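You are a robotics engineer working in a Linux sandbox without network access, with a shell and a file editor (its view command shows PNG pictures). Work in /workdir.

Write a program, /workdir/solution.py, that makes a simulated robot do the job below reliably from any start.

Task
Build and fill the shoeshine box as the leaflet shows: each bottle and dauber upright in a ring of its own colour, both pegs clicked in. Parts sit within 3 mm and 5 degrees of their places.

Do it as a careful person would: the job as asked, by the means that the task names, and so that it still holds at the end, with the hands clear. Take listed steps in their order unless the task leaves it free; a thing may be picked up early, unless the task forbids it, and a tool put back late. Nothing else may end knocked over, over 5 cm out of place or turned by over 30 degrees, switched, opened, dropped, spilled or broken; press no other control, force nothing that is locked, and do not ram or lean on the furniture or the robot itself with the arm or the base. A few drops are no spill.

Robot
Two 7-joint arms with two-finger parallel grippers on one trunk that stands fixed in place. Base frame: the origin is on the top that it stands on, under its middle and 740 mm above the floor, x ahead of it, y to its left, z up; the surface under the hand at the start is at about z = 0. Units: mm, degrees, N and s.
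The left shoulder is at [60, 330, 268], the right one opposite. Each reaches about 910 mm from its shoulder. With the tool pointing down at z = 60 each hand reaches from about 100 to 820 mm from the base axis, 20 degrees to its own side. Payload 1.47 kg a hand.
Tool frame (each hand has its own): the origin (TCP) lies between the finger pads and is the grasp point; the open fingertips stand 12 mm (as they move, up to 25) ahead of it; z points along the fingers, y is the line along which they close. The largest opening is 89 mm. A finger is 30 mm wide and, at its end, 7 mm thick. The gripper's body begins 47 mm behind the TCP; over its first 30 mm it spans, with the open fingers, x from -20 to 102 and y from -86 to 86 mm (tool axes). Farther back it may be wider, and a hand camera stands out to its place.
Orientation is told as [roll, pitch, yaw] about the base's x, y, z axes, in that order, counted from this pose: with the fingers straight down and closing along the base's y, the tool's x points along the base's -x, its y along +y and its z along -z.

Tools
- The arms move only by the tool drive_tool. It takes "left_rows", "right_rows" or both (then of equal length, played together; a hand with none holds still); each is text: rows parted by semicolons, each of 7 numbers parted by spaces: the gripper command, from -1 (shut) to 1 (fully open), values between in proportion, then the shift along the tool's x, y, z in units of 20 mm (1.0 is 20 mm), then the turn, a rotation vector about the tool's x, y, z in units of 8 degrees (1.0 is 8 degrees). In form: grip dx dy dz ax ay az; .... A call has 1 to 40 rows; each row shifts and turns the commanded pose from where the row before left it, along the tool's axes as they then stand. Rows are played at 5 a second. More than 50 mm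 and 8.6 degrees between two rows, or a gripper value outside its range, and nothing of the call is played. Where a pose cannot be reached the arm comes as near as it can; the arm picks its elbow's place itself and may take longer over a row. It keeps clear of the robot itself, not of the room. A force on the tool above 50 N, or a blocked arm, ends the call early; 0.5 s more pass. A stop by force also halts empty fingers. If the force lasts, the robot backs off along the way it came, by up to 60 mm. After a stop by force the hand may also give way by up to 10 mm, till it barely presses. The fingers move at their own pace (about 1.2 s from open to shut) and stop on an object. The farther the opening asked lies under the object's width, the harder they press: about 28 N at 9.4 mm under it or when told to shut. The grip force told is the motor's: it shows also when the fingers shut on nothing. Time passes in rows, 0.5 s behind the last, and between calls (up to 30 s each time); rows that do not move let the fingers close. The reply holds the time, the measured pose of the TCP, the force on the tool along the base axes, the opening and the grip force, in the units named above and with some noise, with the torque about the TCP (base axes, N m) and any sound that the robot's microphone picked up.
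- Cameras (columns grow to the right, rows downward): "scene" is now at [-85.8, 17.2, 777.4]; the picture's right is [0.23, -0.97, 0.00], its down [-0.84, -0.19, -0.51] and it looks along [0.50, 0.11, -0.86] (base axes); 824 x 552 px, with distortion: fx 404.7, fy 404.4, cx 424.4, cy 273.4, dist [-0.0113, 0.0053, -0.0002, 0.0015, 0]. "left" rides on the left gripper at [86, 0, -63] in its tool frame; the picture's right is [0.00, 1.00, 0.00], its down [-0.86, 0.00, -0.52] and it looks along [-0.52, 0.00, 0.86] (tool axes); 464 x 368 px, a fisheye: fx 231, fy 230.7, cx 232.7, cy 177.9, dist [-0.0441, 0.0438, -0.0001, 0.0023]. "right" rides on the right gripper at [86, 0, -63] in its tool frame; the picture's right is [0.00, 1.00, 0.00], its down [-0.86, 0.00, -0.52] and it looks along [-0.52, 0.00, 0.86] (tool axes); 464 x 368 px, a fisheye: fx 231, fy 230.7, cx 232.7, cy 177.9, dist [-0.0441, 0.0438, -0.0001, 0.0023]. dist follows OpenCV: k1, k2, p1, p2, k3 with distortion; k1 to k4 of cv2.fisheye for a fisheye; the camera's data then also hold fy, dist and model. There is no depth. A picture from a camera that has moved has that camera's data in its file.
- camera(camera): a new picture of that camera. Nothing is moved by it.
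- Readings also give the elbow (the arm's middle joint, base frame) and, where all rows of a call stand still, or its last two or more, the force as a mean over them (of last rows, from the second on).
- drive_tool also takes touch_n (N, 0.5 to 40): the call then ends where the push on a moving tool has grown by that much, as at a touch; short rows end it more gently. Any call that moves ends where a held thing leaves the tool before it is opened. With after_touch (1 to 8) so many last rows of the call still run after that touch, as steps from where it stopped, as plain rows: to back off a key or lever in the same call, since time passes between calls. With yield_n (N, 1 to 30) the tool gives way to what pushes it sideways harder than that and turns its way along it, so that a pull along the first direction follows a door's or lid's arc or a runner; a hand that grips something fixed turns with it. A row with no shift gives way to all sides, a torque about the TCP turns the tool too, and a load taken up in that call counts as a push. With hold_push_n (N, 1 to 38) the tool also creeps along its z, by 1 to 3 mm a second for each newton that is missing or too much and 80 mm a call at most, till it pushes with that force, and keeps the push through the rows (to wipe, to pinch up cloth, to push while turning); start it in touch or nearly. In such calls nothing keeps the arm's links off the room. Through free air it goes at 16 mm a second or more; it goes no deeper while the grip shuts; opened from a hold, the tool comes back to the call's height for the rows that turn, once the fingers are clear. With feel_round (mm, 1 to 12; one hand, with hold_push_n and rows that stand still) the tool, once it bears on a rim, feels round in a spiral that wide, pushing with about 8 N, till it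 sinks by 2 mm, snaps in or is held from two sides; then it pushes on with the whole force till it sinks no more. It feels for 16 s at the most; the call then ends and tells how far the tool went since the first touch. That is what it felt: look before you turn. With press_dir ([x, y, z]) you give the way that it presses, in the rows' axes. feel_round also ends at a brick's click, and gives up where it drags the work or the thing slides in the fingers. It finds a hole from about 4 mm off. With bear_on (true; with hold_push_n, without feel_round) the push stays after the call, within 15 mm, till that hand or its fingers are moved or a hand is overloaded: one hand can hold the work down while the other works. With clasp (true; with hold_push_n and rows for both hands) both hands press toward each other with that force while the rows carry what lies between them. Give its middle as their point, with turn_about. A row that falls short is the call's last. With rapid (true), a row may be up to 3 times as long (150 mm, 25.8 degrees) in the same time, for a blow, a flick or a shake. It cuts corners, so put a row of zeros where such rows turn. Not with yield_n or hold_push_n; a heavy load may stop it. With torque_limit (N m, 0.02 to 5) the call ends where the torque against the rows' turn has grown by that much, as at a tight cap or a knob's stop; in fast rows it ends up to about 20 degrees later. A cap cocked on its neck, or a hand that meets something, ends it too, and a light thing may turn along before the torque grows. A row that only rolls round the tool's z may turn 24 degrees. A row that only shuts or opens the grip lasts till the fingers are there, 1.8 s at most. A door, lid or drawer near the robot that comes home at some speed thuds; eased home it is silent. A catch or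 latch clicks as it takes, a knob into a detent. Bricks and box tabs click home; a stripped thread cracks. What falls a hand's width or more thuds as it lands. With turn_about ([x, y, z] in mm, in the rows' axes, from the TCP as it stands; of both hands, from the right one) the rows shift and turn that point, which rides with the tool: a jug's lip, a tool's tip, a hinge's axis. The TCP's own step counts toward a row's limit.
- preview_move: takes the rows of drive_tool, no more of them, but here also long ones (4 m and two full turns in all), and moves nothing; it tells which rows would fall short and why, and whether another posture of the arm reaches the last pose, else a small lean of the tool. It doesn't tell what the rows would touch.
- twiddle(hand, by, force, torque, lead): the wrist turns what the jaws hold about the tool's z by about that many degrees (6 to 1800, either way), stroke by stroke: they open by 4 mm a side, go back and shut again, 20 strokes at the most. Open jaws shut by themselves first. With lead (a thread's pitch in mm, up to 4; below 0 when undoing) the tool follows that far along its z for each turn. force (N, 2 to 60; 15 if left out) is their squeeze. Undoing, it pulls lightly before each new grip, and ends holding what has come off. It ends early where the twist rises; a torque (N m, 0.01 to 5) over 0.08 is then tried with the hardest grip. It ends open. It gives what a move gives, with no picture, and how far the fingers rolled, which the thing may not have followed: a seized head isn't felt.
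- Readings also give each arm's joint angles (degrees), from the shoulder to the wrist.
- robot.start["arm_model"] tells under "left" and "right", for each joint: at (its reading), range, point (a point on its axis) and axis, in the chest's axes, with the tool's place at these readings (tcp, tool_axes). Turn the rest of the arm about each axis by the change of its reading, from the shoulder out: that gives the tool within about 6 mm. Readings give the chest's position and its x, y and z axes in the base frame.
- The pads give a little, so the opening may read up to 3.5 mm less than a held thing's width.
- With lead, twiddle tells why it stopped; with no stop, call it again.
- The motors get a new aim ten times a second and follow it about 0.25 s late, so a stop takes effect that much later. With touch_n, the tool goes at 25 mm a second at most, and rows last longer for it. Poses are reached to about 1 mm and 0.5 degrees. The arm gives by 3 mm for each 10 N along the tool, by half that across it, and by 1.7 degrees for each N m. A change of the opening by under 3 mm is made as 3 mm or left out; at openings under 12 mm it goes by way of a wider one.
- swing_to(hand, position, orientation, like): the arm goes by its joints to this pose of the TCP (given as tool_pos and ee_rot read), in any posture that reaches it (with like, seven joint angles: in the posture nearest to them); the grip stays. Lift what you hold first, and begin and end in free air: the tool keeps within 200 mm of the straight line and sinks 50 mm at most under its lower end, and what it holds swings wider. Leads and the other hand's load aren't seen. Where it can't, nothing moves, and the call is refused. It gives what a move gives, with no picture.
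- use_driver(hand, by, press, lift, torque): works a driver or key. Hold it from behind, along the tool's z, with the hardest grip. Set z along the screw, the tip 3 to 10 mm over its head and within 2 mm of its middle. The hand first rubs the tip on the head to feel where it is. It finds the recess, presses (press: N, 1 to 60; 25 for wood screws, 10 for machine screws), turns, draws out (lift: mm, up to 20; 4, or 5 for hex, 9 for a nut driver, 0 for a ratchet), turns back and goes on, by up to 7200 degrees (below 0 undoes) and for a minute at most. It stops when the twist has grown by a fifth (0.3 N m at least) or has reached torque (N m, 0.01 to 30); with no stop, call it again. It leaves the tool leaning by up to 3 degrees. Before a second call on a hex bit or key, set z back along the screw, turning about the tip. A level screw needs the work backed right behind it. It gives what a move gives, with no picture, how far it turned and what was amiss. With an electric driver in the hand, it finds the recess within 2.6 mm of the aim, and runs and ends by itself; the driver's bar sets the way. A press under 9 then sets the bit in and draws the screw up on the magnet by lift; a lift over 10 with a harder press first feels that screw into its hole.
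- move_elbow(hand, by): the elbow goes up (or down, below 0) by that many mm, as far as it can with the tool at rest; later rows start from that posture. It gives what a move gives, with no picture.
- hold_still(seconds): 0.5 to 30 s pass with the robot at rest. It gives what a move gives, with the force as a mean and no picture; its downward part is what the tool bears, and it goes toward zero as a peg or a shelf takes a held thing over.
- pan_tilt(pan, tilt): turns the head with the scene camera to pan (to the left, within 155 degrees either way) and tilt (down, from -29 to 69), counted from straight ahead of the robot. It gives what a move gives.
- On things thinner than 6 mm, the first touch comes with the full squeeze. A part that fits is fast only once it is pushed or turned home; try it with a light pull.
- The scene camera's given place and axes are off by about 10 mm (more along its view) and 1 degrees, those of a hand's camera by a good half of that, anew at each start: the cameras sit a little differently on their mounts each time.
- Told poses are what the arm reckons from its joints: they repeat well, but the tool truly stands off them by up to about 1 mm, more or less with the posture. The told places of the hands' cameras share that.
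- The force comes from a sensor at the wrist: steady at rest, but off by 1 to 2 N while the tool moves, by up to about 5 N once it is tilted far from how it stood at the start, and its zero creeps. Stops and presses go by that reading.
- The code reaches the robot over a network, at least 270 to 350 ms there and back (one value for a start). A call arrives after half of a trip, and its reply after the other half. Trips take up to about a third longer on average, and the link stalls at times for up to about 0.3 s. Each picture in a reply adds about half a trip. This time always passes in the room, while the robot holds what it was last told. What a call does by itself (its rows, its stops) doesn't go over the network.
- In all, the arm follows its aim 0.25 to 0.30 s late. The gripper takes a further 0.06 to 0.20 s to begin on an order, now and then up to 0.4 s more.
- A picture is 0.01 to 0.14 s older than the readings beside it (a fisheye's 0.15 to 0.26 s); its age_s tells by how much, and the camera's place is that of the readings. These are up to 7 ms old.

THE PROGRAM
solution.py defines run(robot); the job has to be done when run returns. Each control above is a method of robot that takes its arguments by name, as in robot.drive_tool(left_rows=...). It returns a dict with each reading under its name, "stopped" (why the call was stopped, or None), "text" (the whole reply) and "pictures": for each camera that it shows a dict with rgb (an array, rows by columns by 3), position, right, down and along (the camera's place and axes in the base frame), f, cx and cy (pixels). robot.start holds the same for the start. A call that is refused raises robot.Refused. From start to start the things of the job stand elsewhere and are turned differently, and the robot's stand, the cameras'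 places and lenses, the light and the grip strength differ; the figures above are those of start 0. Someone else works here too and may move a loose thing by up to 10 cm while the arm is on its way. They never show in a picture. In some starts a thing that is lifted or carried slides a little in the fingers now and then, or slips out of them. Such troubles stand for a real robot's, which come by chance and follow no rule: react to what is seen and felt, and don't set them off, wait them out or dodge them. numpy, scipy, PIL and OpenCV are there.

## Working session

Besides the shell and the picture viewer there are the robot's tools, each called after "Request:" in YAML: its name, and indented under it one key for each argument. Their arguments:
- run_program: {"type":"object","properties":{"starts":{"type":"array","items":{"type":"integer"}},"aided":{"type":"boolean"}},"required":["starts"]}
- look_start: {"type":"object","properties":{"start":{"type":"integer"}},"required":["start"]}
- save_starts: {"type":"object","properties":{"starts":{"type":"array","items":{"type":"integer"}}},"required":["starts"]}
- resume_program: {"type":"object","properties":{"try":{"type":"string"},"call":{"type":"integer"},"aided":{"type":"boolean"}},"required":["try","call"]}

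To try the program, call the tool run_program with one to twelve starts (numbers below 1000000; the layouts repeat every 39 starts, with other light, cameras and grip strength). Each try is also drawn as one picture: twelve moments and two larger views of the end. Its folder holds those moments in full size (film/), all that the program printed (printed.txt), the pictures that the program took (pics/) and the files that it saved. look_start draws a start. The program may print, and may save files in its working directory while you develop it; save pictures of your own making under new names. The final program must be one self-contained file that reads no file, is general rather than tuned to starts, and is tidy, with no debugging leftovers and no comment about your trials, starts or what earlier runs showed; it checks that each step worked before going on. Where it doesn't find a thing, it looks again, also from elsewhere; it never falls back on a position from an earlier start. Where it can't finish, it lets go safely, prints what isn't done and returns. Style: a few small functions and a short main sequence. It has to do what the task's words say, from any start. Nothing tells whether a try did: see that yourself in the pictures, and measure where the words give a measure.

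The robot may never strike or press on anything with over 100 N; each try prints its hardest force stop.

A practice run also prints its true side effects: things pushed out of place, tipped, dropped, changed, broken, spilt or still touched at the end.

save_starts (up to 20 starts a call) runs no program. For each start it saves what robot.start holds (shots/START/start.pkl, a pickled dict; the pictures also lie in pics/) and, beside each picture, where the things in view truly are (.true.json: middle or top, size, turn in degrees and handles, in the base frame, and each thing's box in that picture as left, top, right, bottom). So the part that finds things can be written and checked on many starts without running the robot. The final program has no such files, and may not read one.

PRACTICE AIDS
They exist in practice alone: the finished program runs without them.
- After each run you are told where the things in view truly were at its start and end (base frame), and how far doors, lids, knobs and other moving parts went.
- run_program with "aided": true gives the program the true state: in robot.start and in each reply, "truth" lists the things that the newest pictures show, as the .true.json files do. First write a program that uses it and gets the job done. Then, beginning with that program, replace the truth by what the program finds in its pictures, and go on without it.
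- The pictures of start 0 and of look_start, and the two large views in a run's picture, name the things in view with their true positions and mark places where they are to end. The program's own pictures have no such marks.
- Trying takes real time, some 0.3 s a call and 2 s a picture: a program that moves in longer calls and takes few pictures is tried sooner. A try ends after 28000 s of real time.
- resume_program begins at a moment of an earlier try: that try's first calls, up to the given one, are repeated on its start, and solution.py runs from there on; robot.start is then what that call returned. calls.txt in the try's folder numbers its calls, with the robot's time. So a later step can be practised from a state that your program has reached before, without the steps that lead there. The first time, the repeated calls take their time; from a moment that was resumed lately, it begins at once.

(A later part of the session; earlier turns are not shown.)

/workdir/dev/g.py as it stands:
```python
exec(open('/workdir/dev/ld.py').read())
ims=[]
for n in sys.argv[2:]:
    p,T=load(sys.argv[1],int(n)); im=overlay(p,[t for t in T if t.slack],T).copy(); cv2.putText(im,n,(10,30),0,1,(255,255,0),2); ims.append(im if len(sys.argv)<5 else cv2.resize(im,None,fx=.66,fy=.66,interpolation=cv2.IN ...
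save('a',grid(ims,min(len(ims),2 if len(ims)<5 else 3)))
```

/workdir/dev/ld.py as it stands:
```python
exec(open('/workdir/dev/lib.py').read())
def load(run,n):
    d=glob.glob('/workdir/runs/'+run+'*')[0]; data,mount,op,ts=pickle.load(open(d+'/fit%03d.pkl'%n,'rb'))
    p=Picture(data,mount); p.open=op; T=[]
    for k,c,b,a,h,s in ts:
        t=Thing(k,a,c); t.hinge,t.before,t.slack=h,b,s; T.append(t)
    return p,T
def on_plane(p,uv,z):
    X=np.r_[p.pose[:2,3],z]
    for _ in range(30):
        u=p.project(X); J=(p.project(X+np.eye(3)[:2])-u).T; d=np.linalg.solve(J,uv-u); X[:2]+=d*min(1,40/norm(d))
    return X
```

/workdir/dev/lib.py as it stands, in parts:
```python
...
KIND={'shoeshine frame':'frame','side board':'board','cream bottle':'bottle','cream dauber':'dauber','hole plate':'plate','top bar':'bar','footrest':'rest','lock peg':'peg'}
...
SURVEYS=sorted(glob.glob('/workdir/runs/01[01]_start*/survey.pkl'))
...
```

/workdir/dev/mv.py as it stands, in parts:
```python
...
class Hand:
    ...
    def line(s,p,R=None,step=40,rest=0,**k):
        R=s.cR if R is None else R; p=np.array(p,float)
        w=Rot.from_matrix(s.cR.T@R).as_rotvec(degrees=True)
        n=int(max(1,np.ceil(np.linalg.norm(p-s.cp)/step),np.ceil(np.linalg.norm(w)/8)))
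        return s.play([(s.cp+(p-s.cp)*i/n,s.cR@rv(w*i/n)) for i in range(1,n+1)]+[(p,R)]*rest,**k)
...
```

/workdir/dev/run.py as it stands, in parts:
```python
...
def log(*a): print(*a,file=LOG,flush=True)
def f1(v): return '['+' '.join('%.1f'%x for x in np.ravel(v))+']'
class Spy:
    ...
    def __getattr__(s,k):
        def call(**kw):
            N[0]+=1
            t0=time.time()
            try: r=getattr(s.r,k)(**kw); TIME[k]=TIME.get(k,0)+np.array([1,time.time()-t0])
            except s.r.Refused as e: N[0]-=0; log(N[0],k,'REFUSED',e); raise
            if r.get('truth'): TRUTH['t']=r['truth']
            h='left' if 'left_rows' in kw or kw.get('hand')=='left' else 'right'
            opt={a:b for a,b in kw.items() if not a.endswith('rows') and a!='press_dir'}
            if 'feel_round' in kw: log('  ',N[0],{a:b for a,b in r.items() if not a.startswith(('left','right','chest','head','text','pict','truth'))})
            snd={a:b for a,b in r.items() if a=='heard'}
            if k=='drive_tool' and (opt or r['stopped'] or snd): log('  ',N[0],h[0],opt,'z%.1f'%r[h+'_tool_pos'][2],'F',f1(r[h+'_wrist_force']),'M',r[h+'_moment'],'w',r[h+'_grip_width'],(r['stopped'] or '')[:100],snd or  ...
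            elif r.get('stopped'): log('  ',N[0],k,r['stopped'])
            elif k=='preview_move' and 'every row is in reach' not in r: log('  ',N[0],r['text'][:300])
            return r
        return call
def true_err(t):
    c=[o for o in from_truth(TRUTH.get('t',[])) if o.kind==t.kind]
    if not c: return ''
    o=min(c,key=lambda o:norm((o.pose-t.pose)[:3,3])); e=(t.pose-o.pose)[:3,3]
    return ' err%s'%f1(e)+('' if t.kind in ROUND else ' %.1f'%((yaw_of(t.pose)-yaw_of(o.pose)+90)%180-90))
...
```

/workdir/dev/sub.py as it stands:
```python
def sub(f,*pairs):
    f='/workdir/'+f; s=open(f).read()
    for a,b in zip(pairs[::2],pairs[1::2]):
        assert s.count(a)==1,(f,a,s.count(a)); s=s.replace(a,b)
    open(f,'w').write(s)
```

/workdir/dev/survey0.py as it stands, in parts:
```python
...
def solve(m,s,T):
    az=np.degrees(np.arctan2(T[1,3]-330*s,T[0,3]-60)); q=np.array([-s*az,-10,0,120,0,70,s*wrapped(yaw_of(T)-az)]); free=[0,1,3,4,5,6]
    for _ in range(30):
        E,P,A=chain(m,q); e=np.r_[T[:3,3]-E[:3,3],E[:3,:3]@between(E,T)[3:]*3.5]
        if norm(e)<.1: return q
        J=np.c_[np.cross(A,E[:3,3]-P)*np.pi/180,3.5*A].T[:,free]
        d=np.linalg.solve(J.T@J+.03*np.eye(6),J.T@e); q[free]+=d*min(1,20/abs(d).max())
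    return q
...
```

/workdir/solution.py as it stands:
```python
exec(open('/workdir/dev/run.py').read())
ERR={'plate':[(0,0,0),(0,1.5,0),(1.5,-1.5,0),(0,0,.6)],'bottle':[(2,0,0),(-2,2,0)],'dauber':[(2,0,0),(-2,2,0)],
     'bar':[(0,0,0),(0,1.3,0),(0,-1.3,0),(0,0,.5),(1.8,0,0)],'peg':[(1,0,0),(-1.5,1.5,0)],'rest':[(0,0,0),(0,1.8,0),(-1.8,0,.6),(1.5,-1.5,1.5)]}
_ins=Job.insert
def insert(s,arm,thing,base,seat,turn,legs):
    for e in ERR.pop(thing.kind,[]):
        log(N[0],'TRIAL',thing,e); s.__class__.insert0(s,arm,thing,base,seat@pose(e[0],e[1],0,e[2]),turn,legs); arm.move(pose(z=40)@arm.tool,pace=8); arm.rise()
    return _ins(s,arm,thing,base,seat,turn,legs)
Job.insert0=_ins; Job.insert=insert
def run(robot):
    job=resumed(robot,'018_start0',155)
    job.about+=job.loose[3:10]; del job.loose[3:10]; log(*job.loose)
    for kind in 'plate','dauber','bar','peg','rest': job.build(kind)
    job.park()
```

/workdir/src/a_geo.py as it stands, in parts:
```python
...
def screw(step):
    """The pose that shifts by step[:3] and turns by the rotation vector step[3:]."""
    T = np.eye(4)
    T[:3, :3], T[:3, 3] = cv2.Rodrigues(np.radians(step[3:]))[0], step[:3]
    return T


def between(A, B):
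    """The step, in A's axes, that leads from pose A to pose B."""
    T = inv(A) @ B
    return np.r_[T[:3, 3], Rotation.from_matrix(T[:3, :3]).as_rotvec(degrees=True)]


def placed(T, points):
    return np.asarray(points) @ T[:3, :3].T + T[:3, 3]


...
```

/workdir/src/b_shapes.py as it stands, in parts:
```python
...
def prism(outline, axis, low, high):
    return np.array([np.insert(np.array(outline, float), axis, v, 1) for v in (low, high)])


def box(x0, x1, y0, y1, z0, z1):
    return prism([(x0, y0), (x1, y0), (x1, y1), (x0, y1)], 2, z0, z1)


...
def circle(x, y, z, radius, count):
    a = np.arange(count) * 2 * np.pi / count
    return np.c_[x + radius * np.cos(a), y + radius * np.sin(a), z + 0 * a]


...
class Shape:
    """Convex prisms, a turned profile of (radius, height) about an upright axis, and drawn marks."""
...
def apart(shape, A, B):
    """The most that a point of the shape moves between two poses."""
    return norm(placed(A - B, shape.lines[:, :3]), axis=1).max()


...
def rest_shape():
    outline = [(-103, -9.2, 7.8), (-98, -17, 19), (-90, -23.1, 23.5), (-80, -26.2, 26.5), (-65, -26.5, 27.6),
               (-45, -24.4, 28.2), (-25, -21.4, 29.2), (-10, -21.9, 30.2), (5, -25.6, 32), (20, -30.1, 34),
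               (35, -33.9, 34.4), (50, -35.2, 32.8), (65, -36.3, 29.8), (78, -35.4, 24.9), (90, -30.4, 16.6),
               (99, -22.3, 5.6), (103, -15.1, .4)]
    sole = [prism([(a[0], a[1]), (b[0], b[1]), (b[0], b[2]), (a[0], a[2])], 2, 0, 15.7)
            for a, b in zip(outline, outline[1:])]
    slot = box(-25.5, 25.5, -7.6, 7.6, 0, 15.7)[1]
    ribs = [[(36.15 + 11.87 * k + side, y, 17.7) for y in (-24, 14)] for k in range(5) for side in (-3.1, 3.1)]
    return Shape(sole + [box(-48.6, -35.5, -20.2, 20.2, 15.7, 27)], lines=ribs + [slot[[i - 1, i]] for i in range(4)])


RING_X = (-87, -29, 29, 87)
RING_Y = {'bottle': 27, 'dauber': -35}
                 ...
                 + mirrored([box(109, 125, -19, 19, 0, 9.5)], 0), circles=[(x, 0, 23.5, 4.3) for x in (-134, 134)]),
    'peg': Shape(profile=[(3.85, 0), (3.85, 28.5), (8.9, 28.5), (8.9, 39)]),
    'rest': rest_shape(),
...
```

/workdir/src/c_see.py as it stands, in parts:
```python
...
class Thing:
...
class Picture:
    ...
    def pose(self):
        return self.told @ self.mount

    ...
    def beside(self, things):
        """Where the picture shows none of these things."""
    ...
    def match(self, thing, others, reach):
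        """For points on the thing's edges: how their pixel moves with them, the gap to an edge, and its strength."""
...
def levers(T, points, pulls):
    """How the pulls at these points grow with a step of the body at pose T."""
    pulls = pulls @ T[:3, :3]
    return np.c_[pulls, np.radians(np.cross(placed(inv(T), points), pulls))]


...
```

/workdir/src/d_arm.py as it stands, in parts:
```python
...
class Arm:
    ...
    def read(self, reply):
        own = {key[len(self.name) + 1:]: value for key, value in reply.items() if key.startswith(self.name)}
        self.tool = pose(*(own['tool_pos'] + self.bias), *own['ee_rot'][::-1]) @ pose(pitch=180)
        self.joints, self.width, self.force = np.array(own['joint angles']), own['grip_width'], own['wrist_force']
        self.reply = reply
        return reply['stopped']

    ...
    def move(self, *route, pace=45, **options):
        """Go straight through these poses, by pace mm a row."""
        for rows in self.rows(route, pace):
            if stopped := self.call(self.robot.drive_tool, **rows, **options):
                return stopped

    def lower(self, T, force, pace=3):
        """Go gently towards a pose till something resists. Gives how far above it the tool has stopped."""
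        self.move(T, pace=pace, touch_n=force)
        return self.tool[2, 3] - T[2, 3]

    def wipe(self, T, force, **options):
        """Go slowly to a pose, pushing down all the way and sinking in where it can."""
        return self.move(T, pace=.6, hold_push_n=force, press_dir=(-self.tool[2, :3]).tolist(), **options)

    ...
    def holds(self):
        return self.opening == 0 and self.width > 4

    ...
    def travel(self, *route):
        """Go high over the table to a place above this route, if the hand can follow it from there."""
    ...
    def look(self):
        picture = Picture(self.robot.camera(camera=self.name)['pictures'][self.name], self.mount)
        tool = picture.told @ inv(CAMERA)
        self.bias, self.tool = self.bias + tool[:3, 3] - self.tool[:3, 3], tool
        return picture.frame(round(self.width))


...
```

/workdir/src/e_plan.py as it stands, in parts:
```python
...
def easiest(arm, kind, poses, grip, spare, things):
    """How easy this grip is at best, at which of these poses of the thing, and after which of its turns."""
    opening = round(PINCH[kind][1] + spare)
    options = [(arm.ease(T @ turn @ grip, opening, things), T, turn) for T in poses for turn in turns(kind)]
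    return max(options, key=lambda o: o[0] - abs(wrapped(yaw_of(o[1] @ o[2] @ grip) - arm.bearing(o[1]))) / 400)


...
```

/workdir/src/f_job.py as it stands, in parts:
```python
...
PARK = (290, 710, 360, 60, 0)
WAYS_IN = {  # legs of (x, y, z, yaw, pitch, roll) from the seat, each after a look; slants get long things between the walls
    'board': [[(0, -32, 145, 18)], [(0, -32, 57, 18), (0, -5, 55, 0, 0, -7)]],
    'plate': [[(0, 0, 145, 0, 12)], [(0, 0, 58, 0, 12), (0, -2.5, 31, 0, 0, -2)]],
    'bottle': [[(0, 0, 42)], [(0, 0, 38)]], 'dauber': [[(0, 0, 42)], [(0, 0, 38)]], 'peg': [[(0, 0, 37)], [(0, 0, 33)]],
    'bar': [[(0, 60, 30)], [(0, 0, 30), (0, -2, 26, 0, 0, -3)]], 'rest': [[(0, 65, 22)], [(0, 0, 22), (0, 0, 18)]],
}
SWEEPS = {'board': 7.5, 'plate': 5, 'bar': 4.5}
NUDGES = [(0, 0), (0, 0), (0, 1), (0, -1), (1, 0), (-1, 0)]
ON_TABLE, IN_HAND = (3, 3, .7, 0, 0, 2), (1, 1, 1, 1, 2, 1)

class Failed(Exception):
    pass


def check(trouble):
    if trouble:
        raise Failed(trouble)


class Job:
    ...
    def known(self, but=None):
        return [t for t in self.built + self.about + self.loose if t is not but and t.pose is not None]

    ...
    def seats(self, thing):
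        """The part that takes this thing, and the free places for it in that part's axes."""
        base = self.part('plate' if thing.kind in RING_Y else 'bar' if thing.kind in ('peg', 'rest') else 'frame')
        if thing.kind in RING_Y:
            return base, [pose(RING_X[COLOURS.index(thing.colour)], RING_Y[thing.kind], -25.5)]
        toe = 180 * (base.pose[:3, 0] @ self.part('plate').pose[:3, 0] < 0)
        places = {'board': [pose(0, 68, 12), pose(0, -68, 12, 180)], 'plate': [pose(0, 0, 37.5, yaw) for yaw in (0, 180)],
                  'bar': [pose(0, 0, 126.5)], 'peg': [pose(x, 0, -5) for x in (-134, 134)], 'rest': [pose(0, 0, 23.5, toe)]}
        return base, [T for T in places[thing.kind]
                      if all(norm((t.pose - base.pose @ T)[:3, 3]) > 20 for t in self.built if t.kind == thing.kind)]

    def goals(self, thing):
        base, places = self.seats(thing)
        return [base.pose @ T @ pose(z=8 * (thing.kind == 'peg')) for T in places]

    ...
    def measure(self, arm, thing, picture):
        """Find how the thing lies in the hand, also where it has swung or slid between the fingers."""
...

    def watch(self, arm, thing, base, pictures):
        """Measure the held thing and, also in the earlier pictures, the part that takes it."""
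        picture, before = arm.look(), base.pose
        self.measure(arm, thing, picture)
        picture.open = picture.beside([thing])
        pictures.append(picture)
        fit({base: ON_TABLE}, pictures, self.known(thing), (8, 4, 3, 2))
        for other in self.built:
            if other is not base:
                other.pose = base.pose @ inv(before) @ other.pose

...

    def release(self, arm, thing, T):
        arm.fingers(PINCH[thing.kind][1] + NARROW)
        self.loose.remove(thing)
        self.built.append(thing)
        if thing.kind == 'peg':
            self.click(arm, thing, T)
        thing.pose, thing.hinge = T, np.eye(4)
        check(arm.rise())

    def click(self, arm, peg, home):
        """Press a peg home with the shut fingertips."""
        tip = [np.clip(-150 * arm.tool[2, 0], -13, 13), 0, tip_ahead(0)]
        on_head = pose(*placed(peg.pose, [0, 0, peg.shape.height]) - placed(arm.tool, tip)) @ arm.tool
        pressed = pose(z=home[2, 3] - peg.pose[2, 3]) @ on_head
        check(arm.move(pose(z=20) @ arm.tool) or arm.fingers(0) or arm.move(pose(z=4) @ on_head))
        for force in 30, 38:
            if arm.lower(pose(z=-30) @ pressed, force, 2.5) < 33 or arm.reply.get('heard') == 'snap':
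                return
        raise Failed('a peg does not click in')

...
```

View /workdir/v/a.png

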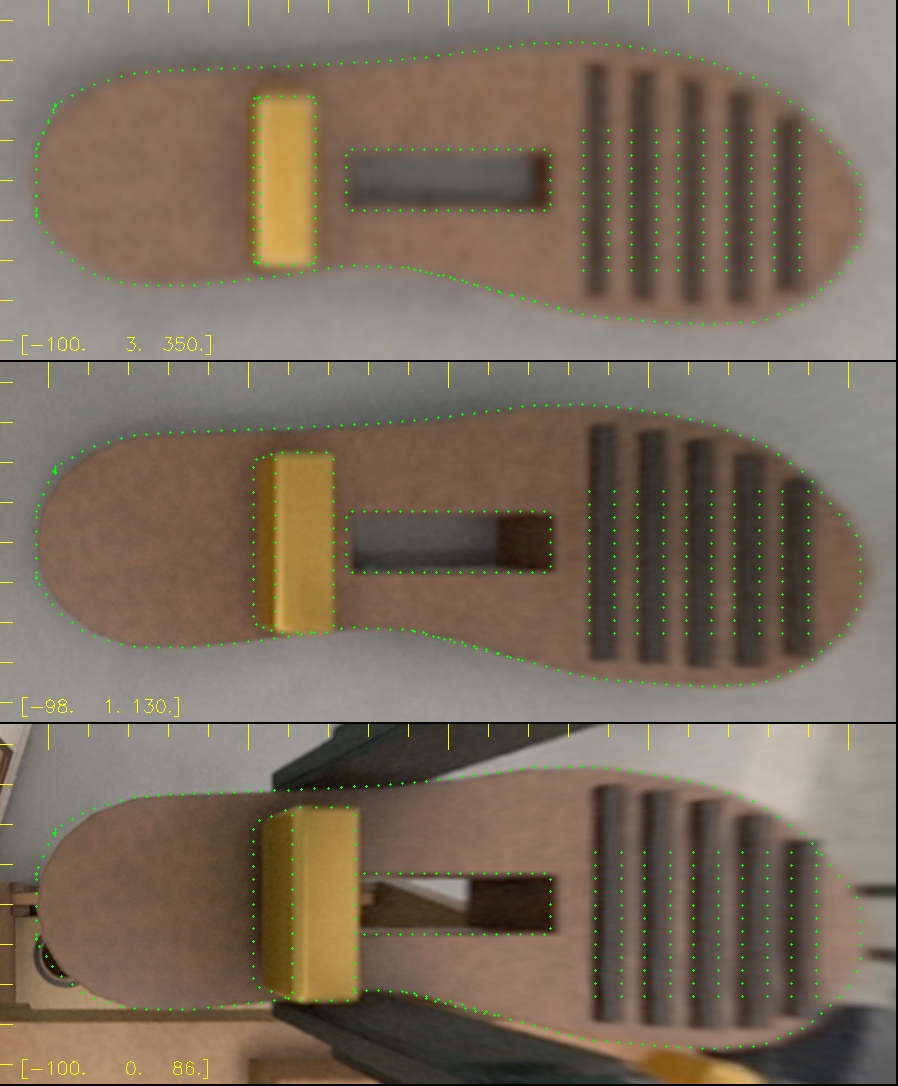

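```bash
cd /workdir && cat > dev/o2.py <<'E'
exec(open('/workdir/dev/ld.py').read())
O=np.array([(-104,-2,0),(-101.5,-11,9),(-96,-18.5,17),(-89,-23.1,22.5),(-80,-26.2,26),(-65,-26.5,27.6),(-45,-24.4,28.2),(-25,-21.4,29.2),(-10,-21.9,30.2),(5,-25.6,32),(20,-30.1,34),(35,-33.9,34.4),(50,-35.2,32.8),(65,-36.3,29.8),(78,-35.4,24.9),(90,-30.4,16.6),(99,-22.3,5.6),(104.5,-11,-4)])
def mk(v):
    o=O.copy(); o[:,1:]+=v[:2*len(O)].reshape(-1,2); a0,a1,h,sl,sw,b0,b1,bw,bh=v[2*len(O):]; o[0,0]+=a0; o[-1,0]+=a1; h+=15.7
    sole=[prism([(a[0],a[1]),(b[0],b[1]),(b[0],b[2]),(a[0],a[2])],2,0,h) for a,b in zip(o,o[1:])]; slot=box(-25.5-sl,25.5+sl,-7.6-sw,7.6+sw,0,h)[1]
    return Shape(sole+[box(-47.5+b0,-35.5+b1,-20.2-bw,20.2+bw,h,27+bh)],lines=[slot[[i-1,i]] for i in range(4)]),o,sole+[box(-47.5+b0,-35.5+b1,-20.2-bw,20.2+bw,h,27+bh),box(-25.5-sl,25.5+sl,-7.6-sw,7.6+sw,0,h)]
def segs(P): return np.array([e for p in P for i in range(p.shape[1]) for e in (p[0,[i-1,i]],p[1,[i-1,i]],p[:,i])])
pics=[]
for run,ns in (('018_start0',range(505,580)),('024',range(432,470))):
    for n in ns:
        try: p,T=load(run,n)
        except FileNotFoundError: continue
        t=[t for t in T if t.kind=='rest' and t.slack]
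        if t: t[0].hinge=np.eye(4); t[0].pose=t[0].pose@pose(1.5); t[0].p0=t[0].pose; pics.append((p,t[0]))
for f in SURVEYS[:0]: pass
v=np.zeros(2*len(O)+9); K=len(v)
for it in range(6):
    S,o,P=mk(v); E=segs(P); dE=np.array([segs(mk0)-E for mk0 in [ (lambda w:w)(None) or [] ] if 0]) if 0 else None
    def geo(v):
        o=O.copy(); o[:,1:]+=v[:2*len(O)].reshape(-1,2); a0,a1,h,sl,sw,b0,b1,bw,bh=v[2*len(O):]; o[0,0]+=a0; o[-1,0]+=a1; h+=15.7
        return segs([prism([(a[0],a[1]),(b[0],b[1]),(b[0],b[2]),(a[0],a[2])],2,0,h) for a,b in zip(o,o[1:])]+[box(-47.5+b0,-35.5+b1,-20.2-bw,20.2+bw,h,27+bh),box(-25.5-sl,25.5+sl,-7.6-sw,7.6+sw,0,h)])
    dE=np.array([geo(v+e)-E for e in np.eye(K)]); N=K+6*len(pics); H=np.diag(np.r_[np.full(K,1.),np.tile([.01,.01,.5,10,10,.1],len(pics))]); g=np.r_[-v,np.zeros(N-K)]; res=[]
    for k,(p,t) in enumerate(pics):
        t.shape=S; X,pull,gap,st=p.match(t,[],4 if it<2 else 2); L=placed(inv(t.pose),X); d=E[:,1]-E[:,0]
        u=np.clip(((L[:,None]-E[:,0])*d).sum(2)/((d*d).sum(1)+1e-9),0,1); j=norm(E[:,0]+u[...,None]*d-L[:,None],axis=2).argmin(1); u=u[np.arange(len(j)),j]
        D=dE[:,j,0]*(1-u)[:,None]+dE[:,j,1]*u[:,None]; J=np.zeros((len(j),N)); J[:,:K]=np.einsum('kni,ni->nk',D,pull@t.pose[:3,:3]); J[:,K+6*k:K+6*k+6]=levers(t.pose,X,pull)
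        w=st/(1+(gap/(1.5 if it<3 else .6))**2); H+=(J.T*w)@J; g+=(J.T*w)@gap; g[K+6*k:K+6*k+6]-=between(t.p0,t.pose)*[.01,.01,.5,10,10,.1]; res.append(np.mean((st>.2)&(abs(gap)<1)))
    s=np.linalg.solve(H,g); v+=s[:K]
    for k,(p,t) in enumerate(pics): t.pose=t.pose@screw(s[K+6*k:K+6*k+6])
    print(it,np.mean(res),v[-9:])
print([tuple(r) for r in mk(v)[1].round(1).tolist()]); print(np.array([between(t.p0,t.pose)[:3] for p,t in pics])[[0,1,-8,-7,-6,-5]])
E
python3 dev/o2.py
```

```text
0 0.6482438687889581 [ 0.06  0.24 -0.02  0.2   0.02  0.51  0.25  0.21 -1.02]
1 0.7661658940921106 [ 0.1   0.13  0.25  0.17 -0.    0.5   0.08  0.22 -1.04]
2 0.8134621532021553 [ 0.13 -0.26  0.48  0.11  0.09 -0.16 -0.69 -0.02 -0.05]
3 0.8558163789021925 [ 0.01 -0.36  0.55  0.08  0.11 -0.27 -0.84 -0.02  0.17]
4 0.8568160199525782 [-0.15 -0.39  0.59  0.07  0.11 -0.29 -0.88  0.    0.26]
5 0.8599178193846422 [-0.11 -0.42  0.67  0.06  0.11 -0.26 -0.87  0.01  0.36]
[(-104.1, -1.7, 0.3), (-101.5, -11.0, 10.4), (-96.0, -18.1, 17.9), (-89.0, -22.9, 22.8), (-80.0, -26.1, 26.3), (-65.0, -26.3, 27.3), (-45.0, -24.1, 28.0), (-25.0, -21.6, 28.8), (-10.0, -22.1, 29.7), (5.0, -25.9, 31.9), (20.0, -30.2, 33.9), (35.0, -33.8, 34.3), (50.0, -35.0, 32.6), (65.0, -36.0, 29.8), (78.0, -35.2, 24.6), (90.0, -29.9, 15.9), (99.0, -22.0, 6.3), (104.1, -11.0, -3.7)]
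[[-1.89  0.03  0.62]
 [-1.91  0.1  -0.02]
 [-0.92 -0.01 -0.17]
 [-0.54 -0.03 -0.27]
 [-0.08 -0.01 -0.23]
 [-0.61 -0.04 -0.15]]
```

```bash
cd /workdir && python3 - <<'E'
exec(open('dev/sub.py').read())
s=open('src/b_shapes.py').read()
a=s.index("    outline = [(-103"); b=s.index("RING_X =")
s=s[:a]+'''    outline = [(-104.1, -1.7, .3), (-101.5, -11, 10.4), (-96, -18.1, 17.9), (-89, -22.9, 22.8), (-80, -26.1, 26.3),
               (-65, -26.3, 27.3), (-45, -24.1, 28), (-25, -21.6, 28.8), (-10, -22.1, 29.7), (5, -25.9, 31.9),
               (20, -30.2, 33.9), (35, -33.8, 34.3), (50, -35, 32.6), (65, -36, 29.8), (78, -35.2, 24.6),
               (90, -29.9, 15.9), (99, -22, 6.3), (104.1, -11, -3.7)]
    sole = [prism([(a[0], a[1]), (b[0], b[1]), (b[0], b[2]), (a[0], a[2])], 2, 0, 16.3)
            for a, b in zip(outline, outline[1:])]
    slot = box(-25.55, 25.55, -7.7, 7.7, 0, 16.3)[1]
    return Shape(sole + [box(-47.8, -36.3, -20.2, 20.2, 16.3, 27.3)], lines=[slot[[i - 1, i]] for i in range(4)])


'''+s[b:]
open('src/b_shapes.py','w').write(s)
s=open('src/f_job.py').read()
a=s.index("    def watch(self"); b=s.index("    def release(self")
s=s[:a]+'''    def shift_box(self, motion):
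        for part in self.built:
            part.pose = motion @ part.pose

    def watch(self, arm, thing, base, pictures):
        """Measure the held thing and, also in the earlier pictures, the part that takes it."""
        picture, seen = arm.look(), Thing(base.kind, base.pose)
        self.measure(arm, thing, picture)
        picture.open = picture.beside([thing])
        pictures.append(picture)
        others = [t for t in self.known(thing) if t is not base]
        fit({seen: ON_TABLE}, pictures, others, (13, 6, 3, 2) if arm.tool[2, 3] > CRUISE - 10 else (6, 3, 2))
        self.shift_box(seen.pose @ inv(base.pose))

    def sweep(self, arm, thing, seat):
        """Land with the low edge in the opening and wipe it to the far side, which brings the light box into line."""
        arm.lower(pose(z=-12) @ arm.tool, 3, 2)
        arm.wipe(pose(*seat[:3, 1] * SWEEPS[thing.kind]) @ arm.tool, 4)
        x, y, z = (inv(seat) @ arm.tool @ arm.held)[:3, 3]
        self.shift_box(seat @ pose(x, y - .7) @ inv(seat))
        return z

    def sink(self, arm, thing, home):
        """Lower the held thing till the tool is at home, feeling for the opening. Gives whether it got there."""
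        for k, (x, y) in enumerate(NUDGES if thing.kind in ('bottle', 'dauber', 'bar', 'rest') else NUDGES[:2]):
            aim = home @ inv(pose(*home[:3, 3])) @ home
            if k and thing.kind == 'peg':
                arm.wipe(arm.tool, 9, feel_round=3)
                home[:2, 3] = arm.tool[:2, 3]
            aim = pose(x, y, -2) @ home
            lifted = pose(z=arm.tool[2, 3] - aim[2, 3] + 2.5 * (k > 1)) @ aim
            arm.move(lifted, aim, pace=3, touch_n=6 if k == 1 else 4)
            if arm.tool[2, 3] - home[2, 3] < DEPTH_SLACK.get(thing.kind, 3):
                return True

    def insert(self, arm, thing, base, seat, turn, legs):
        """One attempt, from high above, to bring the held thing into its seat. Gives whether it is seen there."""
        def over(*step):
            return base.pose @ seat @ pose(*step) @ turn @ inv(arm.held)

        pictures = []
        for k, leg in enumerate(legs):
            self.watch(arm, thing, base, pictures)
            arm.move(*[over(*step) for step in leg], **(dict(pace=5, touch_n=5) if k else {}))
            if norm((arm.tool - over(*leg[-1]))[:3, 3]) > 6:
                return False
        if thing.kind in SWEEPS:
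            depth = self.sweep(arm, thing, base.pose @ seat)
            arm.move(over(0, 0, depth), pace=2)
        if self.sink(arm, thing, over()):
            self.watch(arm, thing, base, [])
            return apart(thing.shape, base.pose @ seat @ turn, thing.pose) < DEPTH_SLACK.get(thing.kind, 3) + 4

    def approach(self, arm, thing):
        """Carry the held thing to above its easiest seat. Gives that seat, the thing's turn there and the way in."""
        base, _ = self.seats(thing)
        ease, goal, turn = easiest(arm, thing.kind, self.goals(thing), inv(arm.held), NARROW, self.known(thing))
        check(ease < -50 and 'its place is out of reach')
        seat = goal @ pose(z=-8 * (thing.kind == 'peg'))
        ways = [[[np.resize(step + (0,) * 3, 6) * signs for step in leg] for leg in WAYS_IN[thing.kind]]
                for signs in (1, (1, 1, 1, -1, 1, 1) if thing.kind == 'board' else (1, -1 if thing.kind != 'plate' else 1, 1, 1, -1, -1 if thing.kind != 'plate' else 1))]
        routes = [[seat @ pose(*step) @ turn @ inv(arm.held) for leg in legs for step in leg] for legs in ways]
        legs, route = max(zip(ways, routes), key=lambda way: min(arm.ease(T, 20, self.about) for T in way[1]))
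        trouble = arm.travel(*route, goal @ turn @ inv(arm.held))
        if trouble == 'out of reach':
            return self.approach(arm, thing)
        check(trouble)
        return base, inv(base.pose) @ seat, turn, legs

    def put(self, arm, thing):
        for _ in range(5):
            base, seat, turn, legs = self.approach(arm, thing)
            if self.insert(arm, thing, base, seat, turn, legs):
                return self.release(arm, thing, base.pose @ seat @ turn)
            check(arm.move(pose(z=25) @ arm.tool, pace=8) or not arm.holds() and 'it has slipped out')
        raise Failed('it does not go in')

'''+s[b:]
open('src/f_job.py','w').write(s)
sub('src/f_job.py',"            aim = home @ inv(pose(*home[:3, 3])) @ home\n","",
"NUDGES = [(0, 0), (0, 0), (0, 1), (0, -1), (1, 0), (-1, 0)]","NUDGES = [(0, 0), (0, 0), *circle(0, 0, 0, 1.2, 6)[:, :2], *circle(0, 0, 0, 2.2, 10)[:, :2]]\nDEPTH_SLACK = {'peg': 12}",
"pose(x, 0, -5) for","pose(x, 0, -4) for","force in 30, 38:","force in 32, 40, 40:",
"    'bar': [[(0, 60, 30)], [(0, 0, 30), (0, -2, 26, 0, 0, -3)]], 'rest': [[(0, 65, 22)], [(0, 0, 22), (0, 0, 18)]],",
"    'bar': [[(0, 60, 30)], [(0, 0, 30), (0, -2, 18, 0, 0, -3)]], 'rest': [[(0, 65, 24)], [(0, 0, 22)]],",
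"else (1, -1 if thing.kind != 'plate' else 1, 1, 1, -1, -1 if thing.kind != 'plate' else 1))]","else (1, 1, 1, 1, -1, 1))]",
"'bar': [pose(0, 0, 126.5)]","'bar': [pose(0, 0, 126.5, yaw) for yaw in (0, 180)]",
"'rest': [[(0, 65, 24)]","'rest': [[(0, 65, 24)]")
E
python3 - <<'E'
exec(open('/workdir/dev/ld.py').read())
# peg head height check on in-hand pictures
for n in (368,370,378,380,418,420):
    try: p,T=load('024',n)
    except Exception as e: continue
    t=[t for t in T if t.kind=='peg' and t.slack]
    if t: print(n,t[0].pose[2,3].round(1),(p.told@inv(CAMERA))[2,3].round(1))
E
python3 dev/g.py 024 359 370
```

```text
368 235.8 290.2
370 158.5 213.0
378 235.2 289.6
380 157.4 211.8
```

View /workdir/v/a.png

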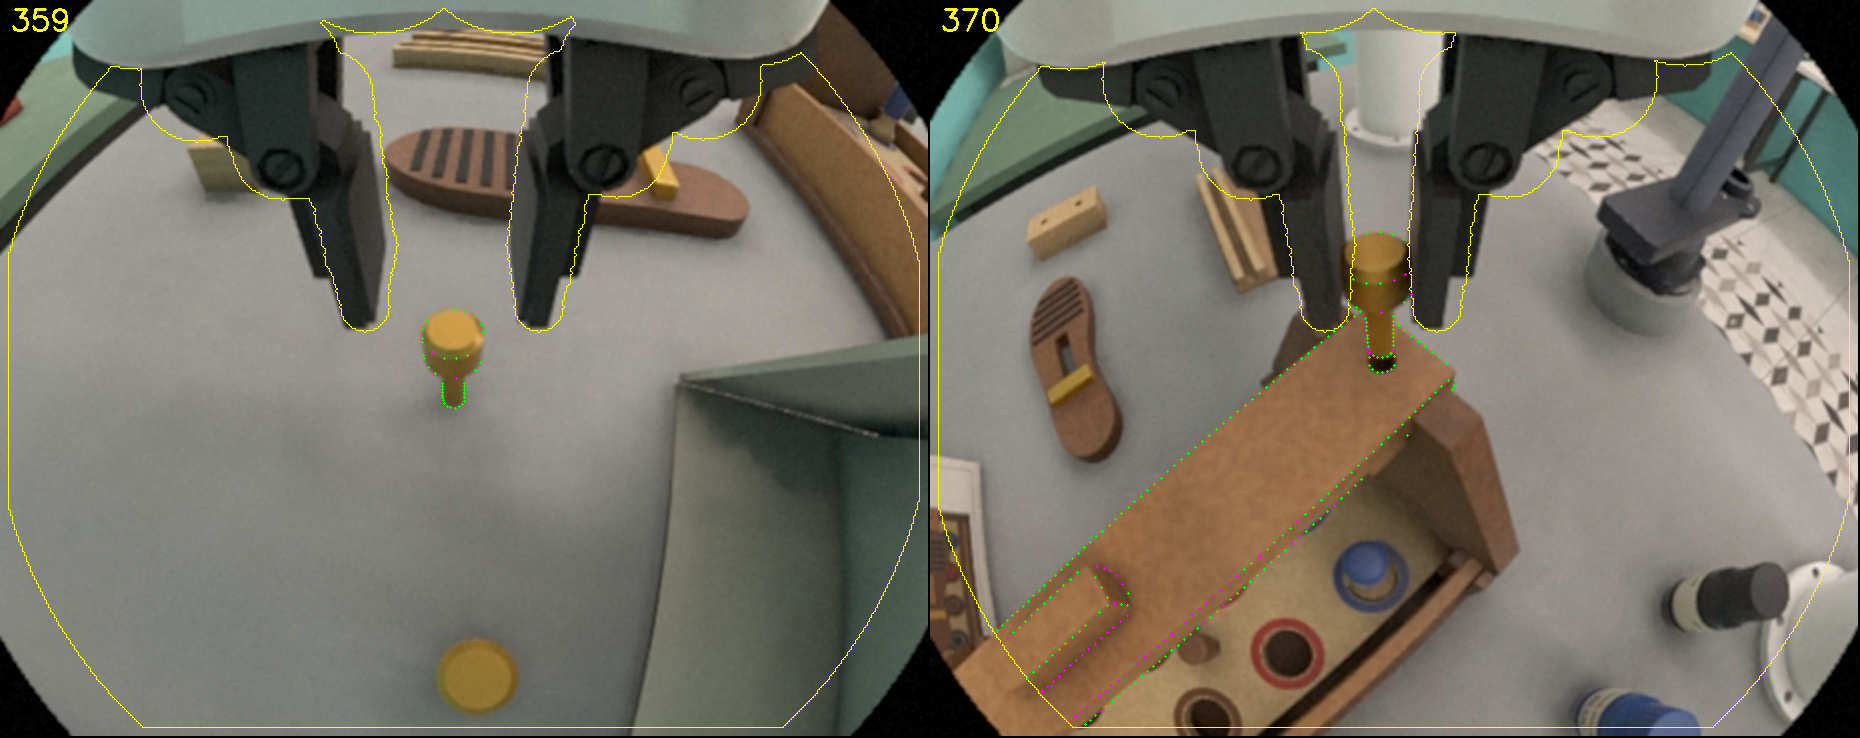

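```bash
cd /workdir && python3 - <<'E'
exec(open('dev/sub.py').read())
sub('src/b_shapes.py',"(8.9, 39)]","(8.9, 39), (7, 41)]")
s=open('src/f_job.py').read()
a=s.index("WAYS_IN ="); b=s.index("SWEEPS =")
s=s[:a]+s[b:]
s=s.replace('''class Failed(''','''def way_in(kind, side):
    """Steps (x, y, z, yaw, pitch, roll) from a seat: a place to look from, then the way to the seat's rim.

    Long things pass between the frame's ends at a slant, and land with one edge low.
    """
    steps = {'board': [(0, -32, 145, 18 * side), (0, -32, 57, 18 * side), (0, -5, 55, 0, 0, -7)],
             'plate': [(0, 0, 145, 0, 12 * side), (0, 0, 58, 0, 12 * side), (0, -2.5, 31, 0, 0, -2)],
             'bar': [(0, 60 * side, 30), (0, 0, 30), (0, -2, 18, 0, 0, -3)],
             'rest': [(0, 65 * side, 24), (0, 0, 22)], 'peg': [(0, 0, 36), (0, 0, 32)]}
    return [pose(*step) for step in steps.get(kind, [(0, 0, 42), (0, 0, 38)])]


class Failed(''')
a=s.index("    def insert(self"); b=s.index("    def release(self")
s=s[:a]+'''    def insert(self, arm, thing, base, seat, turn, way):
        """One attempt, from high above, to bring the held thing into its seat. Gives whether it is seen there."""
        def over(step):
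            return base.pose @ seat @ step @ turn @ inv(arm.held)

        pictures = []
        for steps, options in (way[:1], {}), (way[1:], dict(pace=5, touch_n=5)):
            self.watch(arm, thing, base, pictures)
            arm.move(*map(over, steps), **options)
            if norm((arm.tool - over(steps[-1]))[:3, 3]) > 6:
                return False
        if thing.kind in SWEEPS:
            depth = self.sweep(arm, thing, base.pose @ seat)
            arm.move(over(pose(z=depth)), pace=2)
        if self.sink(arm, thing, over(pose())):
            self.watch(arm, thing, base, [])
            return apart(thing.shape, base.pose @ seat @ turn, thing.pose) < DEPTH_SLACK.get(thing.kind, 3) + 4

    def approach(self, arm, thing):
        """Carry the held thing to above its easiest seat. Gives that seat, the thing's turn there and the way in."""
        def route(way):
            return [goal @ step @ turn @ inv(arm.held) for step in (*way, pose())]

        base, _ = self.seats(thing)
        ease, goal, turn = easiest(arm, thing.kind, self.goals(thing), inv(arm.held), NARROW, self.known(thing))
        check(ease < -50 and 'its place is out of reach')
        way = max([way_in(thing.kind, side) for side in (1, -1)],
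                  key=lambda way: sum(arm.ease(T, 20, self.about) for T in route(way)))
        trouble = arm.travel(*route(way))
        if trouble == 'out of reach':
            return self.approach(arm, thing)
        check(trouble)
        return base, inv(base.pose) @ goal @ pose(z=-8 * (thing.kind == 'peg')), turn, way

    def put(self, arm, thing):
        for _ in range(5):
            base, seat, turn, way = self.approach(arm, thing)
            if self.insert(arm, thing, base, seat, turn, way):
                return self.release(arm, thing, base.pose @ seat @ turn)
            check(arm.move(pose(z=25) @ arm.tool, pace=8) or not arm.holds() and 'it has slipped out')
        raise Failed('it does not go in')

'''+s[b:]
s=s.replace("[pose(0, 0, 126.5, yaw) for yaw in (0, 180)]","[pose(0, 0, 126.5)]")
open('src/f_job.py','w').write(s)
sub('dev/run.py',"if r.get('truth'): TRUTH['t']=r['truth']","if r.get('truth'): TRUTH['t']=r['truth']; changes(r['truth'])",
"def true_err(t):",'''ALL=[]
def changes(ts):
    for t in ts:
        if t['name'] not in KIND or any(o['name']==t['name'] and norm(np.subtract(o['centre'],t['centre']))<15 for o in ALL): continue
        if t['foot_top_z'][0]<9:
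            if N[0]>35: log(N[0],'NEWPLACE',t['name'],t['centre'],t['foot_top_z'],t['yaw'],'tools',*[f1(a.tool[:3,3]) for a in JOB[0].arms])
            ALL.append(t)
def true_err(t):''',"        return call\n","        return call\n")
sub('dev/run.py',"if k=='drive_tool' and (opt or r['stopped'] or snd):","if k=='drive_tool' and (opt or r['stopped']) or snd:","(r['stopped'] or '')[:100],snd or ''","snd or '',(r['stopped'] or '')[:160]")
E
cat > dev/s.sh <<'E'
#!/bin/bash
# s.sh RUN : compact summary per try
for d in /workdir/runs/$1*; do echo "== $(basename $d) $(tail -1 $d/log.txt | cut -c1-20)"; awk '/^[0-9]+ take/&&!/FAILED/{n=$1; printf "%s%s:%s%s",sep,$1,substr($3,1,1),($5~/^\[/?substr($4,1,3):substr($4,1,3)"-"substr($5,1,1)); sep=" "} /^[0-9]+ insert/{if($3!="True")printf "!"} / [lr] .*touch_n.: [46]\}/{p++} /FAILED|NEWPLACE|REFUSED|heard.: .[^s]|left the|leaves/{printf "\n   %s\n",substr($0,1,150)} END{print ""}' $d/log.txt; done
E
chmod +x dev/s.sh; echo "exec(open('/workdir/dev/run.py').read())" > solution.py; python3 -c "exec(open('/workdir/dev/lib.py').read())"
```

```text
(no output)
```

Request:
run_program:
  starts: [1,3,12,19]
  aided: true

```text
start 1: the program crashed; ended at 1599 s after 816 calls; force stops 0; side effects: none; picture: runs/025_start1/film.png
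truly, at the start (base frame, mm): shoeshine frame middle [242.0, -91.0, 75.0], turned -4.0 degrees; side board middle [240.0, -340.0, 31.0], turned -90.0 degrees; side board middle [290.0, -340.0, 31.0], turned -90.0 degrees; cream bottle middle [291.0, 69.0, 44.0], turned 5.0 degrees; cream dauber middle [300.0, 203.0, 43.0], turned -70.0 degrees; cream bottle middle [227.0, 41.0, 44.0], turned 21.0 degrees; cream dauber middle [274.0, 343.0, 43.0], turned 80.0 degrees; cream bottle middle [442.0, 74.0, 44.0], turned -15.0 degrees; cream dauber middle [252.0, 257.0, 43.0], turned -79.0 degrees; cream bottle middle [196.0, 376.0, 44.0], turned 68.0 degrees; cream dauber middle [271.0, 397.0, 43.0], turned 108.0 degrees; hole plate middle [435.0, 280.0, 16.0], turned -90.0 degrees; top bar middle [352.0, -375.0, 19.0], turned -95.0 degrees; footrest middle [526.0, -331.0, 14.0], turned 159.0 degrees; lock peg middle [68.0, -215.0, 21.0], turned -164.0 degrees; lock peg middle [447.0, -188.0, 21.0], turned -97.0 degrees
truly, at the end (base frame, mm): shoeshine frame middle [242.0, -91.0, 75.0], turned -4.0 degrees; side board middle [240.0, -340.0, 31.0], turned -90.0 degrees; side board middle [290.0, -340.0, 31.0], turned -90.0 degrees; cream bottle middle [291.0, 69.0, 44.0], turned 5.0 degrees; cream dauber middle [385.0, 177.0, 12.0], turned -69.0 degrees; cream bottle middle [269.0, -121.0, 57.0], turned 16.0 degrees; cream dauber middle [273.0, -58.0, 56.0], turned 31.0 degrees; cream bottle middle [442.0, 74.0, 44.0], turned -15.0 degrees; cream dauber middle [252.0, 257.0, 43.0], turned -79.0 degrees; cream bottle middle [196.0, 376.0, 44.0], turned 68.0 degrees; cream dauber middle [156.0, -51.0, 56.0], turned 93.0 degrees; hole plate middle [242.0, -92.0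, 54.0], turned 176.0 degrees; top bar middle [352.0, -375.0, 19.0], turned -95.0 degrees; footrest middle [526.0, -331.0, 14.0], turned 159.0 degrees; lock peg middle [68.0, -215.0, 21.0], turned -164.0 degrees; lock peg middle [447.0, -188.0, 21.0], turned -97.0 degrees
board: it has been moved
board: it has been moved
board: it has been moved
board: it has been moved
board: it has been moved
board: it has been moved
board: it has been moved
board: it has been moved
board: it has been moved
board: it has been moved
black bottle: it has been moved
black bottle: it has been moved
black bottle: it has been moved
black bottle: it has been moved
black bottle: it has been moved
black bottle: it has been moved
black bottle: it has been moved
black bottle: it has been moved
black bottle: it has been moved
Traceback (most recent call last):
  File "<string>", line 75, in run
  File "/workdir/src/f_job.py", line 259, in run
    job.build(kind)
    ~~~~~~~~~^^^^^^
  File "/workdir/src/f_job.py", line 252, in build
    self.put(arm, thing)
    ~~~~~~~~^^^^^^^^^^^^
  File "<string>", line 54, in g
  File "/workdir/src/f_job.py", line 214, in put
    base, seat, turn, way = self.approach(arm, thing)
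                            ~~~~~~~~~~~~~^^^^^^^^^^^^
  File "/workdir/src/f_job.py", line 209, in approach
    check(trouble)
    ~~~~~^^^^^^^^^
  File "/workdir/src/f_job.py", line 32, in check
    raise Failed(trouble)
<run_path>.Failed: stopped (left hand): the held thing left the tool; the commanded pose is now the measured one

start 3: the program crashed; ended at 135 s after 71 calls; force stops 0; side effects: none; picture: runs/025_start3/film.png
truly, at the start (base frame, mm): shoeshine frame middle [285.0, -131.0, 75.0], turned -172.0 degrees; side board middle [240.0, -440.0, 31.0], turned -90.0 degrees; side board middle [290.0, -440.0, 31.0], turned -90.0 degrees; cream bottle middle [308.0, 84.0, 44.0], turned -73.0 degrees; cream dauber middle [503.0, -65.0, 43.0], turned 151.0 degrees; cream bottle middle [410.0, -307.0, 44.0], turned 15.0 degrees; cream dauber middle [412.0, 112.0, 43.0], turned 80.0 degrees; cream bottle middle [333.0, 303.0, 44.0], turned -13.0 degrees; cream dauber middle [330.0, 20.0, 43.0], turned 142.0 degrees; cream bottle middle [101.0, 121.0, 44.0], turned 26.0 degrees; cream dauber middle [66.0, -48.0, 43.0], turned -10.0 degrees; hole plate middle [469.0, 315.0, 16.0], turned 103.0 degrees; top bar middle [462.0, -701.0, 19.0], turned -8.0 degrees; footrest middle [543.0, -455.0, 14.0], turned 163.0 degrees; lock peg middle [258.0, -260.0, 21.0], turned -60.0 degrees; lock peg middle [600.0, -599.0, 21.0], turned -177.0 degrees
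truly, at the end (base frame, mm): shoeshine frame middle [285.0, -131.0, 75.0], turned -172.0 degrees; side board middle [240.0, -440.0, 31.0], turned -90.0 degrees; side board middle [290.0, -440.0, 31.0], turned -90.0 degrees; cream bottle middle [308.0, 84.0, 44.0], turned -73.0 degrees; cream dauber middle [503.0, -65.0, 43.0], turned 151.0 degrees; cream bottle middle [410.0, -307.0, 44.0], turned 15.0 degrees; cream dauber middle [412.0, 112.0, 43.0], turned 80.0 degrees; cream bottle middle [333.0, 303.0, 44.0], turned -13.0 degrees; cream dauber middle [330.0, 20.0, 43.0], turned 142.0 degrees; cream bottle middle [101.0, 121.0, 44.0], turned 26.0 degrees; cream dauber middle [66.0, -48.0, 43.0], turned -10.0 degrees; hole plate middle [469.0, 315.0, 16.0], turned 103.0 degrees; top bar middle [462.0, -701.0, 19.0], turned -8.0 degrees; footrest middle [543.0, -455.0, 14.0], turned 163.0 degrees; lock peg middle [258.0, -260.0, 21.0], turned -60.0 degrees; lock peg middle [600.0, -599.0, 21.0], turned -177.0 degrees
board: it has been moved
Traceback (most recent call last):
  File "<string>", line 75, in run
  File "/workdir/src/f_job.py", line 259, in run
    job.build(kind)
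    ~~~~~~~~~^^^^^^
  File "/workdir/src/f_job.py", line 246, in build
    check(arm is None and f'no grip reaches the {thing}')
    ~~~~~^^^^^^^^^^^^^^^^^^^^^^^^^^^^^^^^^^^^^^^^^^^^^^^^
  File "/workdir/src/f_job.py", line 32, in check
    raise Failed(trouble)
<run_path>.Failed: no grip reaches the board

start 12: the program ran to its end; ended at 1788 s after 988 calls; force stops 0; side effects: none; picture: runs/025_start12/film.png
truly, at the start (base frame, mm): shoeshine frame middle [365.0, 28.0, 75.0], turned 99.0 degrees; side board middle [190.0, -340.0, 31.0], turned -90.0 degrees; side board middle [240.0, -340.0, 31.0], turned -90.0 degrees; cream bottle middle [217.0, 350.0, 44.0], turned -113.0 degrees; cream dauber middle [163.0, 19.0, 43.0], turned -105.0 degrees; cream bottle middle [165.0, 343.0, 44.0], turned 70.0 degrees; cream dauber middle [256.0, 253.0, 43.0], turned 36.0 degrees; cream bottle middle [197.0, 443.0, 44.0], turned -40.0 degrees; cream dauber middle [69.0, 167.0, 43.0], turned 113.0 degrees; cream bottle middle [80.0, 76.0, 44.0], turned 9.0 degrees; cream dauber middle [318.0, 446.0, 43.0], turned 95.0 degrees; hole plate middle [458.0, 316.0, 16.0], turned -157.0 degrees; top bar middle [300.0, -418.0, 19.0], turned -93.0 degrees; footrest middle [476.0, -295.0, 14.0], turned 180.0 degrees; lock peg middle [427.0, -381.0, 21.0], turned 83.0 degrees; lock peg middle [627.0, -339.0, 21.0], turned 114.0 degrees
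truly, at the end (base frame, mm): shoeshine frame middle [366.0, 29.0, 75.0], turned 99.0 degrees; side board middle [190.0, -340.0, 31.0], turned -90.0 degrees; side board middle [240.0, -340.0, 31.0], turned -90.0 degrees; cream bottle middle [217.0, 350.0, 44.0], turned -113.0 degrees; cream dauber middle [316.0, 109.0, 56.0], turned -109.0 degrees; cream bottle middle [165.0, 343.0, 44.0], turned 70.0 degrees; cream dauber middle [327.0, 51.0, 56.0], turned 1.0 degrees; cream dauber middle [337.0, -4.0, 56.0], turned 92.0 degrees; cream bottle middle [408.0, -53.0, 57.0], turned -177.0 degrees; cream dauber middle [347.0, -62.0, 56.0], turned 165.0 degrees; hole plate middle [366.0, 29.0, 54.0], turned -80.0 degrees; top bar middle [365.0, 29.0, 146.0], turned 100.0 degrees; footrest middle [364.0, 28.0, 164.0], turned -80.0 degrees; lock peg middle [416.0, -367.0, 7.0], turned 27.0 degrees; lock peg middle [627.0, -339.0, 21.0], turned 114.0 degrees
board: it has been moved
board: it has been moved
board: it has been moved
board: it has been moved
board: it has been moved
board: it has been moved
board: it has been moved
board: it has been moved
board: it has been moved
board: it has been moved
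black bottle: it has been moved
black bottle: it has been moved
black bottle: it has been moved
black bottle: it has been moved
black bottle: it has been moved
black bottle: it has been moved
black bottle: it has been moved
black bottle: it has been moved
black bottle: it has been moved
peg: stopped in row 5 (right hand): the held thing left the tool; the commanded pose is now the measured one
peg: it has been moved
peg: it is not seen
peg: it is not seen
peg: it is not seen
peg: it is not seen
peg: it is not seen
peg: it is not seen
peg: it is not seen
peg: it is not seen

start 19: the program crashed; ended at 198 s after 106 calls; force stops 0; side effects: none; picture: runs/025_start19/film.png
truly, at the start (base frame, mm): shoeshine frame middle [353.0, -261.0, 75.0], turned -13.0 degrees; side board middle [240.0, -540.0, 31.0], turned -90.0 degrees; side board middle [290.0, -540.0, 31.0], turned -90.0 degrees; cream bottle middle [200.0, 294.0, 44.0], turned 32.0 degrees; cream dauber middle [234.0, -59.0, 43.0], turned -159.0 degrees; cream bottle middle [206.0, 214.0, 44.0], turned -151.0 degrees; cream dauber middle [61.0, -63.0, 43.0], turned -163.0 degrees; cream bottle middle [166.0, 106.0, 44.0], turned -174.0 degrees; cream dauber middle [106.0, -135.0, 43.0], turned 48.0 degrees; cream bottle middle [321.0, 174.0, 44.0], turned 68.0 degrees; cream dauber middle [436.0, 254.0, 43.0], turned -62.0 degrees; hole plate middle [410.0, 28.0, 16.0], turned -26.0 degrees; top bar middle [354.0, -601.0, 19.0], turned -91.0 degrees; footrest middle [449.0, -528.0, 14.0], turned -86.0 degrees; lock peg middle [572.0, -633.0, 21.0], turned -127.0 degrees; lock peg middle [624.0, -519.0, 21.0], turned -27.0 degrees
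truly, at the end (base frame, mm): shoeshine frame middle [353.0, -261.0, 75.0], turned -13.0 degrees; side board middle [240.0, -540.0, 31.0], turned -90.0 degrees; side board middle [290.0, -540.0, 31.0], turned -90.0 degrees; cream bottle middle [200.0, 294.0, 44.0], turned 32.0 degrees; cream dauber middle [234.0, -59.0, 43.0], turned -159.0 degrees; cream bottle middle [206.0, 214.0, 44.0], turned -151.0 degrees; cream dauber middle [61.0, -63.0, 43.0], turned -163.0 degrees; cream bottle middle [166.0, 106.0, 44.0], turned -174.0 degrees; cream dauber middle [106.0, -135.0, 43.0], turned 48.0 degrees; cream bottle middle [321.0, 174.0, 44.0], turned 68.0 degrees; cream dauber middle [436.0, 254.0, 43.0], turned -62.0 degrees; hole plate middle [410.0, 28.0, 16.0], turned -26.0 degrees; top bar middle [354.0, -601.0, 19.0], turned -91.0 degrees; footrest middle [449.0, -528.0, 14.0], turned -86.0 degrees; lock peg middle [572.0, -633.0, 21.0], turned -127.0 degrees; lock peg middle [624.0, -519.0, 21.0], turned -27.0 degrees
board: it has been moved
board: it has been moved
Traceback (most recent call last):
  File "<string>", line 75, in run
  File "/workdir/src/f_job.py", line 259, in run
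    job.build(kind)
    ~~~~~~~~~^^^^^^
  File "/workdir/src/f_job.py", line 246, in build
    check(arm is None and f'no grip reaches the {thing}')
    ~~~~~^^^^^^^^^^^^^^^^^^^^^^^^^^^^^^^^^^^^^^^^^^^^^^^^
  File "/workdir/src/f_job.py", line 32, in check
    raise Failed(trouble)
<run_path>.Failed: no grip reaches the board
```

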